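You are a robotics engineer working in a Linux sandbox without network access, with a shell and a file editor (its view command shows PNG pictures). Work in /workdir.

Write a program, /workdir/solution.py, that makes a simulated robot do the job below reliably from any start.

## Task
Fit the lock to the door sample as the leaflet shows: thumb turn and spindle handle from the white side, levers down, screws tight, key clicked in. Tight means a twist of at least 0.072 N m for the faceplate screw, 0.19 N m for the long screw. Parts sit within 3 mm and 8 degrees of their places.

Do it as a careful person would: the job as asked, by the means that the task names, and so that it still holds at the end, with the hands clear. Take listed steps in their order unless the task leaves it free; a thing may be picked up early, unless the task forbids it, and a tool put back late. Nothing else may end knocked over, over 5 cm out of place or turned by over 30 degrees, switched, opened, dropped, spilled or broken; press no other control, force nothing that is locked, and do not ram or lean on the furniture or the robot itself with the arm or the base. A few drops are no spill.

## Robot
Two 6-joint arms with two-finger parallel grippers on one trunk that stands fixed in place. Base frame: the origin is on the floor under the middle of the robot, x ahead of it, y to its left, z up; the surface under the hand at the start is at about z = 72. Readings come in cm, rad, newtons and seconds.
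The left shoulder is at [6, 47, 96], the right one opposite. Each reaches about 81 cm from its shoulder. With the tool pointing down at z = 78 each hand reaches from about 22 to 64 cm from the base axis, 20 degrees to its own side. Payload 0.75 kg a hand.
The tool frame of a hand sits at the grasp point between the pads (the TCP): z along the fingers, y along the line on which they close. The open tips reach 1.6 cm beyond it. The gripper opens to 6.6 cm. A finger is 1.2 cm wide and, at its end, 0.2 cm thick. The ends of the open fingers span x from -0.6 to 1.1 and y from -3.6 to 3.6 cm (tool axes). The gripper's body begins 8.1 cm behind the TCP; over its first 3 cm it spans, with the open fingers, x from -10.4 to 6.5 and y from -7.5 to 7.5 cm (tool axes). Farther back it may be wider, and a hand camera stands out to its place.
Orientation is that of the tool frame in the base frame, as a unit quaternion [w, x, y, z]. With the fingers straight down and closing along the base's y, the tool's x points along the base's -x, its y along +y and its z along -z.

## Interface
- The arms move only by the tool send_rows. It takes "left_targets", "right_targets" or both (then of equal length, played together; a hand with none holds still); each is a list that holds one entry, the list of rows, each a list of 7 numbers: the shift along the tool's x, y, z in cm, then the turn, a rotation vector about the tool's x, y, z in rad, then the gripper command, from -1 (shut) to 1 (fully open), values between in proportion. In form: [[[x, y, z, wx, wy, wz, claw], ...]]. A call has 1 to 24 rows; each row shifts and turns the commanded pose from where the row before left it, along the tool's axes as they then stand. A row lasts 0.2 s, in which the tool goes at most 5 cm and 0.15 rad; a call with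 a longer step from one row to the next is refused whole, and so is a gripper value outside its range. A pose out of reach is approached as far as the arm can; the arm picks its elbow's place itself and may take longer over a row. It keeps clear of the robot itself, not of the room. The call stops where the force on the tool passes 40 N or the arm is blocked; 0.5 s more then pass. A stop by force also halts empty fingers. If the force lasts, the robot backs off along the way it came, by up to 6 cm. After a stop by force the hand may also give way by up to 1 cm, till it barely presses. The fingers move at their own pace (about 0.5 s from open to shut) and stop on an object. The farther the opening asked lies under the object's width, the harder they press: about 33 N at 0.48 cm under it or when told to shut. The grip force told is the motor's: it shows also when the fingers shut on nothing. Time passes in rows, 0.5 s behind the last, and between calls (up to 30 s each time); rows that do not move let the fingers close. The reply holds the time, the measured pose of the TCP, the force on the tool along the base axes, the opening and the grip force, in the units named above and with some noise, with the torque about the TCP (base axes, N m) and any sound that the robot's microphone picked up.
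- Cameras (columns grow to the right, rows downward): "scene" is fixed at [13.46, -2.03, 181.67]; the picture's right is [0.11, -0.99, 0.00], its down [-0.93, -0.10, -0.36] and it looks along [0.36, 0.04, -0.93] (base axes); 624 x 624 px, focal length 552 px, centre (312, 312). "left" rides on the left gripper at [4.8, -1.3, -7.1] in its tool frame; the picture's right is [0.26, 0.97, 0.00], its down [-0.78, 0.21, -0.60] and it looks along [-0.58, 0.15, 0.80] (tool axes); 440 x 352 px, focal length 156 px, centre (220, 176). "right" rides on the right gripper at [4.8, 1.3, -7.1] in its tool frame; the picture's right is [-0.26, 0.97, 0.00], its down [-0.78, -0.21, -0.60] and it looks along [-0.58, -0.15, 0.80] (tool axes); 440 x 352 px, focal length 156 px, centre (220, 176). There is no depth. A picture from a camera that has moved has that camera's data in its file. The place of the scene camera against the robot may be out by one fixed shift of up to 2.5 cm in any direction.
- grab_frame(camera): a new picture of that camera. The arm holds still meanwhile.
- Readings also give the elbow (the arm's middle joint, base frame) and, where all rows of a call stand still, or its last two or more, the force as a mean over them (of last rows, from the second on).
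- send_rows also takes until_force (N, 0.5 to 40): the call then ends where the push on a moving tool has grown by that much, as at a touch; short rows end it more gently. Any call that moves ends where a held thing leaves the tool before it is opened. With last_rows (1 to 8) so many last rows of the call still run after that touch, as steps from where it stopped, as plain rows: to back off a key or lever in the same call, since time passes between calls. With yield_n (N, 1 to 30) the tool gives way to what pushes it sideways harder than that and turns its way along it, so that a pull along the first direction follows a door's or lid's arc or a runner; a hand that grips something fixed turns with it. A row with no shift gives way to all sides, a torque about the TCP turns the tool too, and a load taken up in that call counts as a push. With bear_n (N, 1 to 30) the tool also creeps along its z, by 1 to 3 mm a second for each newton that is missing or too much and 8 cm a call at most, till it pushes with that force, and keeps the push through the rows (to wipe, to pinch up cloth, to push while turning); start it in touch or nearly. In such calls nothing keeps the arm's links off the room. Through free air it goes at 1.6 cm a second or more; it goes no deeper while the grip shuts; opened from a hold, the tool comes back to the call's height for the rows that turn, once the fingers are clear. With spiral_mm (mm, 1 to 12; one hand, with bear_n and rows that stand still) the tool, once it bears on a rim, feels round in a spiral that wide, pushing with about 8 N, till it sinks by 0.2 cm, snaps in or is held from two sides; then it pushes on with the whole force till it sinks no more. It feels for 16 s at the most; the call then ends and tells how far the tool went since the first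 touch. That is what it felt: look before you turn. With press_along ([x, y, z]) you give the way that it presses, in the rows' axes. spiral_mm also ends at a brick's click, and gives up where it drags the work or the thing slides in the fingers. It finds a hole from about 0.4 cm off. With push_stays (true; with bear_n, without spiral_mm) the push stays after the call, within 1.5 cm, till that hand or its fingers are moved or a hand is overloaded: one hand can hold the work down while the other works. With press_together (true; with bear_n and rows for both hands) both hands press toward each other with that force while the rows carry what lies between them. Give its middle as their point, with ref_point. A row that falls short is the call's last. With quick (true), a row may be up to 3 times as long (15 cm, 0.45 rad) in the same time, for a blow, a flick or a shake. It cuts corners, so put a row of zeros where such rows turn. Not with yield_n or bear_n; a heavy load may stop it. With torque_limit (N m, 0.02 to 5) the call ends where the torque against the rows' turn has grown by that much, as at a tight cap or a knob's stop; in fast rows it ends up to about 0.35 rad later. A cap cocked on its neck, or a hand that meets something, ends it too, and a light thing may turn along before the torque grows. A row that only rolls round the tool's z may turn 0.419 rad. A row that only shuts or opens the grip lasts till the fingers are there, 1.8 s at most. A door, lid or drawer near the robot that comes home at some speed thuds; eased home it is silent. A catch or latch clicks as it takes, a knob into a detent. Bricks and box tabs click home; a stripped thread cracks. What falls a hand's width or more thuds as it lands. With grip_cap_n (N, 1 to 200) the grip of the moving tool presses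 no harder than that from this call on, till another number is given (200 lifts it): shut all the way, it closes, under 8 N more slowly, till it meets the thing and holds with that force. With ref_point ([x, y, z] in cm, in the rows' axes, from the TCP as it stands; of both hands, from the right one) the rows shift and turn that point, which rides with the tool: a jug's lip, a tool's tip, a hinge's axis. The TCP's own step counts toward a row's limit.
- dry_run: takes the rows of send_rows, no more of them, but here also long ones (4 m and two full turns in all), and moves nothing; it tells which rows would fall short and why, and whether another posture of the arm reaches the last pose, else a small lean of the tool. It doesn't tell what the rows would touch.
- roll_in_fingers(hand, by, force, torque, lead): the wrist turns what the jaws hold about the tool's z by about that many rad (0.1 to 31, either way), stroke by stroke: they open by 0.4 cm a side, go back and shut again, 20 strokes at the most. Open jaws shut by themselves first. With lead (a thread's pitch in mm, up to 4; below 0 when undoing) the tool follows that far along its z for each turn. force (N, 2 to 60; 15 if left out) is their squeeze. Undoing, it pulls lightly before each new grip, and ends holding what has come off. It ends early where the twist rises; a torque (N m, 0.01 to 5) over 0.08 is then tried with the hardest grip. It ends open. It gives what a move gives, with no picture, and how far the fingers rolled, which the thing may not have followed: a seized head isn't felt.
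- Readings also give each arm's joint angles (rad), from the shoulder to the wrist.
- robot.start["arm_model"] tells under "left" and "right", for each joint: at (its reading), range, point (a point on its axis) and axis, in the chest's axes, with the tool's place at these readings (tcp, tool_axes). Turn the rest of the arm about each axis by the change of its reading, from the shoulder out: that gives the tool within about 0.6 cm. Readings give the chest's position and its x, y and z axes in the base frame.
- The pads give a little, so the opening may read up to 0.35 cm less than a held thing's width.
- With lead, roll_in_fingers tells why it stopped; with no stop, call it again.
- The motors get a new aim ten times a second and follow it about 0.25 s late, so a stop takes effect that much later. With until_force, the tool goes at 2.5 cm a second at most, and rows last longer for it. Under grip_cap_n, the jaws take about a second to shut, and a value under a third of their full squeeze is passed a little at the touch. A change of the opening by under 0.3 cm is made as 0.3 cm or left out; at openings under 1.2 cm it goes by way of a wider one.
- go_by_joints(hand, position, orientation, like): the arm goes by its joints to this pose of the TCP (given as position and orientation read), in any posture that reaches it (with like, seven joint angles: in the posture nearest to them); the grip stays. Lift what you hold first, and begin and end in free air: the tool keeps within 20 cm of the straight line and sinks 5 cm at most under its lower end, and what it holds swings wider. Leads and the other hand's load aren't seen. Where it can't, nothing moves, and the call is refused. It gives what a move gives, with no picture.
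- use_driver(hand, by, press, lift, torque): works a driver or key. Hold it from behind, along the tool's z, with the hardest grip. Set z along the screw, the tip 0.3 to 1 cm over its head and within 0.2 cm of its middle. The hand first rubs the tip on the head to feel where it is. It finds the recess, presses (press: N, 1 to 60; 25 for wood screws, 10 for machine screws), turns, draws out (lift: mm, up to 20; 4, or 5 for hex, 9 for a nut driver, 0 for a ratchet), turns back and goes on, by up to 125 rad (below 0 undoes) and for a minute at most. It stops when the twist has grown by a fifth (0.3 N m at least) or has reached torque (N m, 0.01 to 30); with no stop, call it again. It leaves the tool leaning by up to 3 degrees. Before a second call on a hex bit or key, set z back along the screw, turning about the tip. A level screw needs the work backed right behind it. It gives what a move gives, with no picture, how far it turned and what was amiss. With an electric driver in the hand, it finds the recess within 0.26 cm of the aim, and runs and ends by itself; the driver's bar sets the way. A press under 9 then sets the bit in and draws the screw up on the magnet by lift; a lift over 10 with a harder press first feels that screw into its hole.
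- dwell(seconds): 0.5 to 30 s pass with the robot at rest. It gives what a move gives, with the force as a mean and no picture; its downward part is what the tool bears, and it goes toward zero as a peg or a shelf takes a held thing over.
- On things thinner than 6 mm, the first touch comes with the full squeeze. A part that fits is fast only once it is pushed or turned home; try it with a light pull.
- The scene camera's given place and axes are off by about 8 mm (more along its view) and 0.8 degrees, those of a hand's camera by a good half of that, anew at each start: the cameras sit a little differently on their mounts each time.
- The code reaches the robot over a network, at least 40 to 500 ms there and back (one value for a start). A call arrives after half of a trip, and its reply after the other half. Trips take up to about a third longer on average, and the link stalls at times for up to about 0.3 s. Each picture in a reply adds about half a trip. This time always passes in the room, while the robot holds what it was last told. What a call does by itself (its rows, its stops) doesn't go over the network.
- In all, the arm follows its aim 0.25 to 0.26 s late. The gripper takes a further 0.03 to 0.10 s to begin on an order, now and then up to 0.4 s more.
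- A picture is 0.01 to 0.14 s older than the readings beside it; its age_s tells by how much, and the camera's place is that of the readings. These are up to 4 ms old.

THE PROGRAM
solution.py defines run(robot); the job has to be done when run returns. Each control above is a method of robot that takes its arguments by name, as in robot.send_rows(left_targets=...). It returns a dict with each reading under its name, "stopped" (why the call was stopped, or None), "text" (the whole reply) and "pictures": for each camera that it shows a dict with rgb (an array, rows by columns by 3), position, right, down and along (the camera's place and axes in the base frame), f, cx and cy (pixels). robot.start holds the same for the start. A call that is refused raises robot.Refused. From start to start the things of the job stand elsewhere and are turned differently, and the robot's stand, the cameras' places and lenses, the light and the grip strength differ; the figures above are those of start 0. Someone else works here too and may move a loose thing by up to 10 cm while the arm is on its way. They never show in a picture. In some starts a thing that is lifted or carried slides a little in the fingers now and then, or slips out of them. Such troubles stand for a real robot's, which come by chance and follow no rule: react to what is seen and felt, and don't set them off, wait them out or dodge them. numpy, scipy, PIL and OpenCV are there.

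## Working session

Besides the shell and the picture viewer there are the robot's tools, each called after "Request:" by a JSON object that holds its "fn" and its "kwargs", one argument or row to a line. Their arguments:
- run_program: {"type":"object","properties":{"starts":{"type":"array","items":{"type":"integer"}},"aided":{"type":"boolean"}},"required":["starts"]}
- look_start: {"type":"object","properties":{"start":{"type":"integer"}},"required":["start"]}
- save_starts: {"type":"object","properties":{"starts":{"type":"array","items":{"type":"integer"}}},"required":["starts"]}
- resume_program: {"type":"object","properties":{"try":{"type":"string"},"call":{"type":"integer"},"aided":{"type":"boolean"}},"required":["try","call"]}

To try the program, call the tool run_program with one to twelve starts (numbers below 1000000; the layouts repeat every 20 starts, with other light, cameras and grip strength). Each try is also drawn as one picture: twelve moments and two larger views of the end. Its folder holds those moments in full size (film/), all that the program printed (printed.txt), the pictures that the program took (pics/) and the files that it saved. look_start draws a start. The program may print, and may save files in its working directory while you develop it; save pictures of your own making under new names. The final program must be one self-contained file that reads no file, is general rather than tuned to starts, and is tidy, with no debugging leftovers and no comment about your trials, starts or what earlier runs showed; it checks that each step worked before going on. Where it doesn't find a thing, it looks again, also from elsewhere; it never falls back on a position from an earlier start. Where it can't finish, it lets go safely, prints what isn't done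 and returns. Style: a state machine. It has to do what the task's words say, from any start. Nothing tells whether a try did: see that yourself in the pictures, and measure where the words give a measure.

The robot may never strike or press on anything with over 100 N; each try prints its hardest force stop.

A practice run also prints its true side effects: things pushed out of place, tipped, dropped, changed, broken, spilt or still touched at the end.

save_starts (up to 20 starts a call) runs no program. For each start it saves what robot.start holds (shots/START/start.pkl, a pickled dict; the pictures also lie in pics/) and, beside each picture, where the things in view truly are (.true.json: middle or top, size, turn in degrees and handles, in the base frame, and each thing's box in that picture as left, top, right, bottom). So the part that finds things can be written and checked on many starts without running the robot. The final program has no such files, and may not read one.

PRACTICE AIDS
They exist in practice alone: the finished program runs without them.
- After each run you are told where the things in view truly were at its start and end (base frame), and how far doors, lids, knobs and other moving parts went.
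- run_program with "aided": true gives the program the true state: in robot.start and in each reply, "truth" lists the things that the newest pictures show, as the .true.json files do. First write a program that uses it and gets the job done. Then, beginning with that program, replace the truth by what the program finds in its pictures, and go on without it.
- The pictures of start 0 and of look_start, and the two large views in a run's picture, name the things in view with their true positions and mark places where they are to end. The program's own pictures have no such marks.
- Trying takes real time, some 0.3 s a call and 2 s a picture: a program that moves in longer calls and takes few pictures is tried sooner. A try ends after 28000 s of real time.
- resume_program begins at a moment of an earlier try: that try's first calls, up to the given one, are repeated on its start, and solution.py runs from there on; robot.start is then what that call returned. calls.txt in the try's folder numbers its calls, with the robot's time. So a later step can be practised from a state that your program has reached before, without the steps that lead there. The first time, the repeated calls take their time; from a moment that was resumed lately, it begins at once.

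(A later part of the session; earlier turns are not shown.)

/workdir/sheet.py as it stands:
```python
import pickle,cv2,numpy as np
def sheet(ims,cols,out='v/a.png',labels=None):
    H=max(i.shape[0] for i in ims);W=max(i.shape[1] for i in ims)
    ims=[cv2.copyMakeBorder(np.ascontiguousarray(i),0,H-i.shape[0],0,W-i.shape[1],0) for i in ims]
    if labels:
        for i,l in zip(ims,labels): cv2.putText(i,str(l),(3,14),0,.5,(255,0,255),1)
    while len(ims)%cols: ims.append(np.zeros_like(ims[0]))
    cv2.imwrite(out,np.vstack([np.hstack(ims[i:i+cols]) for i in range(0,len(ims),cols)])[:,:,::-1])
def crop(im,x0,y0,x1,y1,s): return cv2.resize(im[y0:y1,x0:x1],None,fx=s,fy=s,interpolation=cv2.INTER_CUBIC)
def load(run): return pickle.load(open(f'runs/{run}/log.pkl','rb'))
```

Request:
{"fn": "run_program", "kwargs": {
  "starts": [111,112,113,115,117,119,136]
}}

```text
start 111: the program ran to its end; ended at 1427 s after 753 calls; force stops 0; side effects: none; picture: runs/089_start111/film.png
truly, at the start (base frame, cm): mortise lock middle [42.3, 16.6, 77.5], turned -102.0 degrees; lock cylinder middle [54.2, 43.0, 74.5], turned -178.0 degrees; spindle handle middle [41.7, 34.7, 72.9], turned 2.0 degrees; socket handle middle [47.4, -21.6, 72.9], turned 7.0 degrees; door key middle [67.6, -18.3, 74.4], turned -93.0 degrees; lock holder middle [42.3, 16.6, 74.0], turned -102.0 degrees; door sample middle [52.0, 0.0, 81.2], turned -90.0 degrees; screw stand middle [46.3, -38.6, 74.2], turned -95.0 degrees; electric cross screwdriver middle [67.1, -33.2, 87.9], turned -109.0 degrees; way bar (green end pushed in: it drives in; red: o middle [66.7, -33.1, 82.8], slid to 0.5 (shut -0.5, open 0.5)
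truly, at the end (base frame, cm): mortise lock middle [50.5, -1.6, 87.7], turned -92.0 degrees; lock cylinder middle [46.5, 0.2, 85.4], turned -94.0 degrees; spindle handle middle [54.0, 0.6, 80.5], turned -80.0 degrees; socket handle middle [53.6, -7.3, 80.4], turned 88.0 degrees; door key middle [46.8, -4.7, 85.5], turned -175.0 degrees; faceplate screw middle [40.3, -1.2, 89.7], turned 145.0 degrees; faceplate screw middle [60.5, -1.9, 89.7], turned 128.0 degrees; long screw middle [45.3, -1.4, 88.0], turned -68.0 degrees; screw stand middle [46.3, -38.6, 74.2], turned -95.0 degrees; electric cross screwdriver middle [67.0, -33.2, 87.9], turned -101.0 degrees; cylinder rest middle [54.2, 42.0, 73.0], turned -111.0 degrees; way bar (green end pushed in: it drives in; red: o middle [66.7, -33.2, 82.8], slid to 0.5 (shut -0.5, open 0.5); lock holder middle [42.3, 16.6, 74.0], turned -101.0 degrees
truly, parts that move: way bar (green end pushed in: it drives in; red: o slides from -5 (shut) to 5 (open) mm: 5 at the start, 5 to 5 on the way, 5 at the end; electric cross screwdriver shaft turns from 0 (shut) to 360 (open) degrees: -0 at the start, -6911.4 to -0 on the way, -6911.3 at the end
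c522 Could not snap the socket handle on: the socket handle has moved
c753 The lock is fitted.

start 112: the program ran to its end; ended at 1519 s after 771 calls; force stops 0; side effects: none; picture: runs/089_start112/film.png
truly, at the start (base frame, cm): mortise lock middle [39.9, 17.8, 77.5], turned -106.0 degrees; lock cylinder middle [56.3, 26.3, 74.5], turned -143.0 degrees; spindle handle middle [37.3, 38.8, 72.9], turned -8.0 degrees; socket handle middle [41.2, -18.1, 72.9], turned -10.0 degrees; door key middle [54.8, -20.4, 74.4], turned -53.0 degrees; faceplate screw middle [48.7, -28.5, 76.8], turned -111.0 degrees; faceplate screw middle [47.3, -32.2, 76.8], turned -111.0 degrees; long screw middle [45.9, -36.0, 75.4], turned -111.0 degrees; door sample middle [52.0, 0.0, 81.2], turned -90.0 degrees; lock holder middle [39.9, 17.8, 74.0], turned -106.0 degrees; screw stand middle [47.3, -32.2, 74.2], turned -111.0 degrees; key rest middle [54.9, -20.5, 73.0], turned -53.0 degrees; electric cross screwdriver middle [66.4, -36.1, 87.9], turned -69.0 degrees
truly, at the end (base frame, cm): mortise lock middle [50.1, -0.4, 87.7], turned -90.0 degrees; lock cylinder middle [46.1, 1.2, 85.4], turned -92.0 degrees; spindle handle middle [53.6, 1.5, 80.5], turned -90.0 degrees; socket handle middle [53.6, -6.2, 80.5], turned -143.0 degrees; door key middle [46.6, -3.6, 85.5], turned -163.0 degrees; faceplate screw middle [39.9, -0.4, 89.7], turned -170.0 degrees; faceplate screw middle [60.1, -0.4, 89.7], turned 112.0 degrees; long screw middle [44.9, -0.4, 88.0], turned 170.0 degrees; screw stand middle [47.3, -32.3, 74.2], turned -111.0 degrees; electric cross screwdriver middle [66.4, -36.3, 87.9], turned -52.0 degrees; lock holder middle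 [39.9, 17.8, 74.0], turned -106.0 degrees; electric cross screwdriver shaft middle [66.3, -36.2, 77.5], turned to -6854.8 degrees (shut 0.0, open 360.0); cylinder rest middle [56.9, 25.5, 73.0], turned -76.0 degrees
truly, parts that move: way bar (green end pushed in: it drives in; red: o slides from -5 (shut) to 5 (open) mm: 5 at the start, 5 to 5 on the way, 5 at the end; electric cross screwdriver shaft turns from 0 (shut) to 360 (open) degrees: -0 at the start, -6854.9 to -0 on the way, -6854.8 at the end
c771 The lock is fitted.

start 113: the program ran to its end; ended at 1547 s after 827 calls; force stops 0; side effects: none; picture: runs/089_start113/film.png
truly, at the start (base frame, cm): mortise lock middle [55.0, 16.9, 77.5], turned -77.0 degrees; lock cylinder middle [58.9, 38.3, 74.5], turned 167.0 degrees; spindle handle middle [39.2, 31.4, 72.9], turned -8.0 degrees; socket handle middle [52.8, -22.2, 72.9], turned -16.0 degrees; door key middle [70.2, -19.8, 74.4], turned -86.0 degrees; lock holder middle [55.0, 16.9, 74.0], turned -77.0 degrees; door sample middle [57.0, -5.0, 81.2], turned -90.0 degrees; screw stand middle [47.0, -38.0, 74.2], turned -104.0 degrees; electric cross screwdriver middle [64.8, -35.8, 87.9], turned -71.0 degrees; way bar (green end pushed in: it drives in; red: o middle [64.4, -36.0, 82.8], slid to 0.5 (shut -0.5, open 0.5)
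truly, at the end (base frame, cm): mortise lock middle [54.7, -5.1, 87.7], turned -89.0 degrees; lock cylinder middle [50.7, -3.6, 85.4], turned -91.0 degrees; spindle handle middle [58.1, -2.9, 80.5], turned -89.0 degrees; socket handle middle [57.2, -19.7, 72.9], turned 47.0 degrees; faceplate screw middle [44.5, -5.1, 89.7], turned -168.0 degrees; faceplate screw middle [64.7, -4.9, 89.7], turned 134.0 degrees; long screw middle [49.5, -5.1, 88.0], turned 170.0 degrees; screw stand middle [47.1, -38.0, 74.2], turned -104.0 degrees; electric cross screwdriver middle [64.9, -36.0, 87.9], turned -53.0 degrees; cylinder rest middle [58.6, 37.2, 73.0], turned -126.0 degrees
truly, parts that move: way bar (green end pushed in: it drives in; red: o slides from -5 (shut) to 5 (open) mm: 5 at the start, 5 to 5 on the way, 5 at the end; electric cross screwdriver shaft turns from 0 (shut) to 360 (open) degrees: -0 at the start, -6766.4 to -0 on the way, -6766.3 at the end
c664 Could not click the key in: the fingers missed the key
c713 Could not click the key in: the hands find no way to take the key
c725 Could not click the key in: the hands find no way to take the key
c737 Could not click the key in: the hands find no way to take the key
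c749 Could not click the key in: the hands find no way to take the key
c761 Could not click the key in: the hands find no way to take the key
c773 Could not click the key in: the hands find no way to take the key
c827 Not done: click the key in; slide the door sample back; take the hands clear

start 115: the program ran to its end; ended at 1339 s after 749 calls; force stops 0; side effects: none; picture: runs/089_start115/film.png
truly, at the start (base frame, cm): mortise lock middle [57.5, 22.2, 77.5], turned -64.0 degrees; lock cylinder middle [51.3, 47.1, 74.5], turned 170.0 degrees; spindle handle middle [37.3, 38.0, 72.9], turned -14.0 degrees; socket handle middle [46.4, -10.5, 72.9], turned -10.0 degrees; door key middle [63.3, -15.0, 74.4], turned -129.0 degrees; faceplate screw middle [48.4, -31.7, 76.8], turned -118.0 degrees; faceplate screw middle [46.5, -35.2, 76.8], turned -118.0 degrees; long screw middle [44.7, -38.8, 75.4], turned -118.0 degrees; door sample middle [52.0, 5.0, 81.2], turned -90.0 degrees; electric cross screwdriver middle [59.8, -27.3, 87.9], turned -119.0 degrees; way bar (green end pushed in: it drives in; red: o middle [59.4, -27.0, 82.8], slid to 0.5 (shut -0.5, open 0.5); lock holder middle [57.5, 22.2, 74.0], turned -64.0 degrees; screw stand middle [46.5, -35.2, 74.2], turned -118.0 degrees; electric cross screwdriver shaft middle [59.9, -27.3, 77.5], turned to -0.0 degrees (shut 0.0, open 360.0); tool block middle [59.9, -27.3, 75.5], turned -119.0 degrees; key rest middle [63.2, -15.1, 73.0], turned -129.0 degrees
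truly, at the end (base frame, cm): mortise lock middle [49.9, 5.2, 87.7], turned -91.0 degrees; lock cylinder middle [46.0, 6.9, 85.4], turned -93.0 degrees; spindle handle middle [53.5, 7.1, 80.5], turned -63.0 degrees; socket handle middle [53.2, -0.8, 80.4], turned 88.0 degrees; faceplate screw middle [39.8, 5.3, 89.7], turned 148.0 degrees; long screw middle [44.8, 5.3, 88.0], turned -109.0 degrees; electric cross screwdriver middle [59.7, -27.5, 87.9], turned -120.0 degrees; screw stand middle [46.6, -35.2, 74.2], turned -118.0 degrees; way bar (green end pushed in: it drives in; red: o middle [59.3, -27.1, 82.8], slid to 0.5 (shut -0.5, open 0.5); cylinder rest middle [51.1, 46.0, 73.0], turned -123.0 degrees; electric cross screwdriver shaft middle [59.8, -27.3, 77.5], turned to -6884.6 degrees (shut 0.0, open 360.0); tool block middle [59.8, -27.3, 75.5], turned -120.0 degrees
truly, parts that move: way bar (green end pushed in: it drives in; red: o slides from -5 (shut) to 5 (open) mm: 5 at the start, 5 to 5 on the way, 5 at the end; electric cross screwdriver shaft turns from 0 (shut) to 360 (open) degrees: -0 at the start, -6884.7 to -0 on the way, -6884.6 at the end
c749 The lock is fitted.

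start 117: the program ran to its end; ended at 1701 s after 859 calls; force stops 2, the hardest at 40 N; side effects: none; picture: runs/089_start117/film.png
truly, at the start (base frame, cm): mortise lock middle [44.8, 21.7, 77.5], turned -91.0 degrees; lock cylinder middle [57.5, 41.0, 74.5], turned 175.0 degrees; spindle handle middle [44.7, 38.0, 72.9], turned -1.0 degrees; socket handle middle [49.8, -15.3, 72.9], turned 10.0 degrees; door key middle [66.3, -15.8, 74.4], turned -84.0 degrees; faceplate screw middle [47.4, -28.7, 76.8], turned -70.0 degrees; faceplate screw middle [48.8, -32.5, 76.8], turned -70.0 degrees; long screw middle [50.2, -36.2, 75.4], turned -70.0 degrees; lock holder middle [44.8, 21.7, 74.0], turned -91.0 degrees; door sample middle [57.0, 0.0, 81.2], turned -90.0 degrees
truly, at the end (base frame, cm): mortise lock middle [54.9, -0.6, 87.7], turned -91.0 degrees; lock cylinder middle [51.0, 1.1, 85.4], turned -92.0 degrees; spindle handle middle [58.4, 1.7, 80.5], turned -86.0 degrees; socket handle middle [58.3, -6.1, 80.3], turned 89.0 degrees; door key middle [47.7, 5.5, 74.4], turned 157.0 degrees; faceplate screw middle [44.8, -0.3, 89.7], turned 142.0 degrees; faceplate screw middle [65.0, -0.6, 89.7], turned -77.0 degrees; long screw middle [49.7, -0.5, 88.0], turned -114.0 degrees; screw stand middle [48.8, -32.5, 74.2], turned -69.0 degrees; lock holder middle [44.8, 21.7, 74.0], turned -92.0 degrees; electric cross screwdriver middle [69.8, -32.8, 87.9], turned -60.0 degrees; cylinder rest middle [57.5, 39.9, 73.0], turned -118.0 degrees
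truly, parts that move: way bar (green end pushed in: it drives in; red: o slides from -5 (shut) to 5 (open) mm: 5 at the start, 5 to 5 on the way, 5 at the end; electric cross screwdriver shaft turns from 0 (shut) to 360 (open) degrees: -0 at the start, -6869.2 to -0 on the way, -6869.2 at the end
c694 Could not click the key in: the fingers missed the key
c721 Could not click the key in: the fingers missed the key
c749 Could not click the key in: the key has slipped
c755 Could not recover from trouble: stopped in row 3 (right hand): the force on the tool passed its limit at 40 N (the readings are fr
c761 Could not recover from trouble: stopped in row 3 (right hand): the force on the tool passed its limit at 40 N (the readings are fr
c800 Could not click the key in: the hands find no way to take the key
c812 Could not click the key in: the hands find no way to take the key
c859 Not done: click the key in; slide the door sample back; take the hands clear

start 119: the program ran to its end; ended at 1474 s after 791 calls; force stops 1, the hardest at 40 N; side effects: none; picture: runs/089_start119/film.png
truly, at the start (base frame, cm): mortise lock middle [58.2, 24.6, 77.5], turned -121.0 degrees; lock cylinder middle [60.5, 45.1, 74.5], turned -123.0 degrees; spindle handle middle [46.4, 43.5, 72.9], turned 21.0 degrees; socket handle middle [42.2, -17.9, 72.9], turned 17.0 degrees; door key middle [53.0, -16.1, 74.4], turned -60.0 degrees; faceplate screw middle [45.6, -29.1, 76.8], turned -105.0 degrees; door sample middle [57.0, 5.0, 81.2], turned -90.0 degrees; key rest middle [53.1, -16.2, 73.0], turned -60.0 degrees; electric cross screwdriver middle [58.1, -32.7, 87.9], turned -56.0 degrees; screw stand middle [44.6, -33.0, 74.2], turned -105.0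 degrees
truly, at the end (base frame, cm): mortise lock middle [54.7, 5.0, 87.7], turned -92.0 degrees; lock cylinder middle [50.8, 6.7, 85.4], turned -93.0 degrees; spindle handle middle [58.2, 6.7, 80.5], turned -88.0 degrees; socket handle middle [58.1, -0.9, 80.5], turned -176.0 degrees; door key middle [51.1, 1.9, 85.5], turned -170.0 degrees; faceplate screw middle [44.7, 5.2, 89.7], turned 146.0 degrees; long screw middle [49.6, 5.1, 88.0], turned -171.0 degrees; electric cross screwdriver middle [58.2, -32.8, 87.9], turned -38.0 degrees; way bar (green end pushed in: it drives in; red: o middle [58.0, -33.1, 82.8], slid to 0.5 (shut -0.5, open 0.5); screw stand middle [44.6, -33.0, 74.2], turned -105.0 degrees; tool block middle [58.3, -32.5, 75.5], turned -56.0 degrees
truly, parts that move: way bar (green end pushed in: it drives in; red: o slides from -5 (shut) to 5 (open) mm: 5 at the start, 5 to 5 on the way, 5 at the end; electric cross screwdriver shaft turns from 0 (shut) to 360 (open) degrees: -0 at the start, -6866.8 to -0 on the way, -6866.8 at the end
c148 Could not put the lock into its mortise: stopped in row 3 (left hand): the force on the tool passed its limit at 40 N (the reading
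c791 The lock is fitted.

start 136: the program ran to its end; ended at 1715 s after 886 calls; force stops 0; side effects: none; picture: runs/089_start136/film.png
truly, at the start (base frame, cm): mortise lock middle [53.9, 23.6, 77.5], turned -98.0 degrees; lock cylinder middle [70.4, 36.3, 74.5], turned -141.0 degrees; spindle handle middle [52.6, 41.7, 72.9], turned 29.0 degrees; socket handle middle [50.1, -8.9, 72.9], turned 9.0 degrees; door key middle [60.5, -19.6, 74.4], turned -74.0 degrees; faceplate screw middle [44.1, -23.1, 76.8], turned -54.0 degrees; faceplate screw middle [46.5, -26.3, 76.8], turned -54.0 degrees; long screw middle [48.8, -29.5, 75.4], turned -54.0 degrees; screw stand middle [46.5, -26.3, 74.2], turned -54.0 degrees; lock holder middle [53.9, 23.6, 74.0], turned -98.0 degrees; electric cross screwdriver middle [61.8, -34.7, 87.9], turned -59.0 degrees; door sample middle [62.0, 5.0, 81.2], turned -90.0 degrees; key rest middle [60.6, -19.7, 73.0], turned -74.0 degrees; way bar (green end pushed in: it drives in; red: o middle [61.4, -34.9, 82.8], slid to 0.5 (shut -0.5, open 0.5)
truly, at the end (base frame, cm): mortise lock middle [59.9, 5.5, 87.7], turned -91.0 degrees; lock cylinder middle [56.0, 7.2, 85.4], turned -93.0 degrees; spindle handle middle [63.5, 7.3, 80.5], turned -115.0 degrees; socket handle middle [63.4, -0.4, 80.5], turned -2.0 degrees; door key middle [56.4, 2.3, 85.5], turned -158.0 degrees; faceplate screw middle [49.8, 5.6, 89.7], turned -133.0 degrees; faceplate screw middle [70.0, 5.2, 89.7], turned 165.0 degrees; long screw middle [54.7, 5.6, 88.0], turned -86.0 degrees; electric cross screwdriver middle [61.9, -34.5, 87.9], turned -40.0 degrees; screw stand middle [46.5, -26.3, 74.2], turned -54.0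 degrees; lock holder middle [53.9, 23.6, 74.0], turned -98.0 degrees; tool block middle [62.0, -34.3, 75.5], turned -59.0 degrees
truly, parts that move: way bar (green end pushed in: it drives in; red: o slides from -5 (shut) to 5 (open) mm: 5 at the start, 5 to 5 on the way, 5 at the end; electric cross screwdriver shaft turns from 0 (shut) to 360 (open) degrees: -0 at the start, -6852 to -0 on the way, -6852 at the end
c886 The lock is fitted.
```

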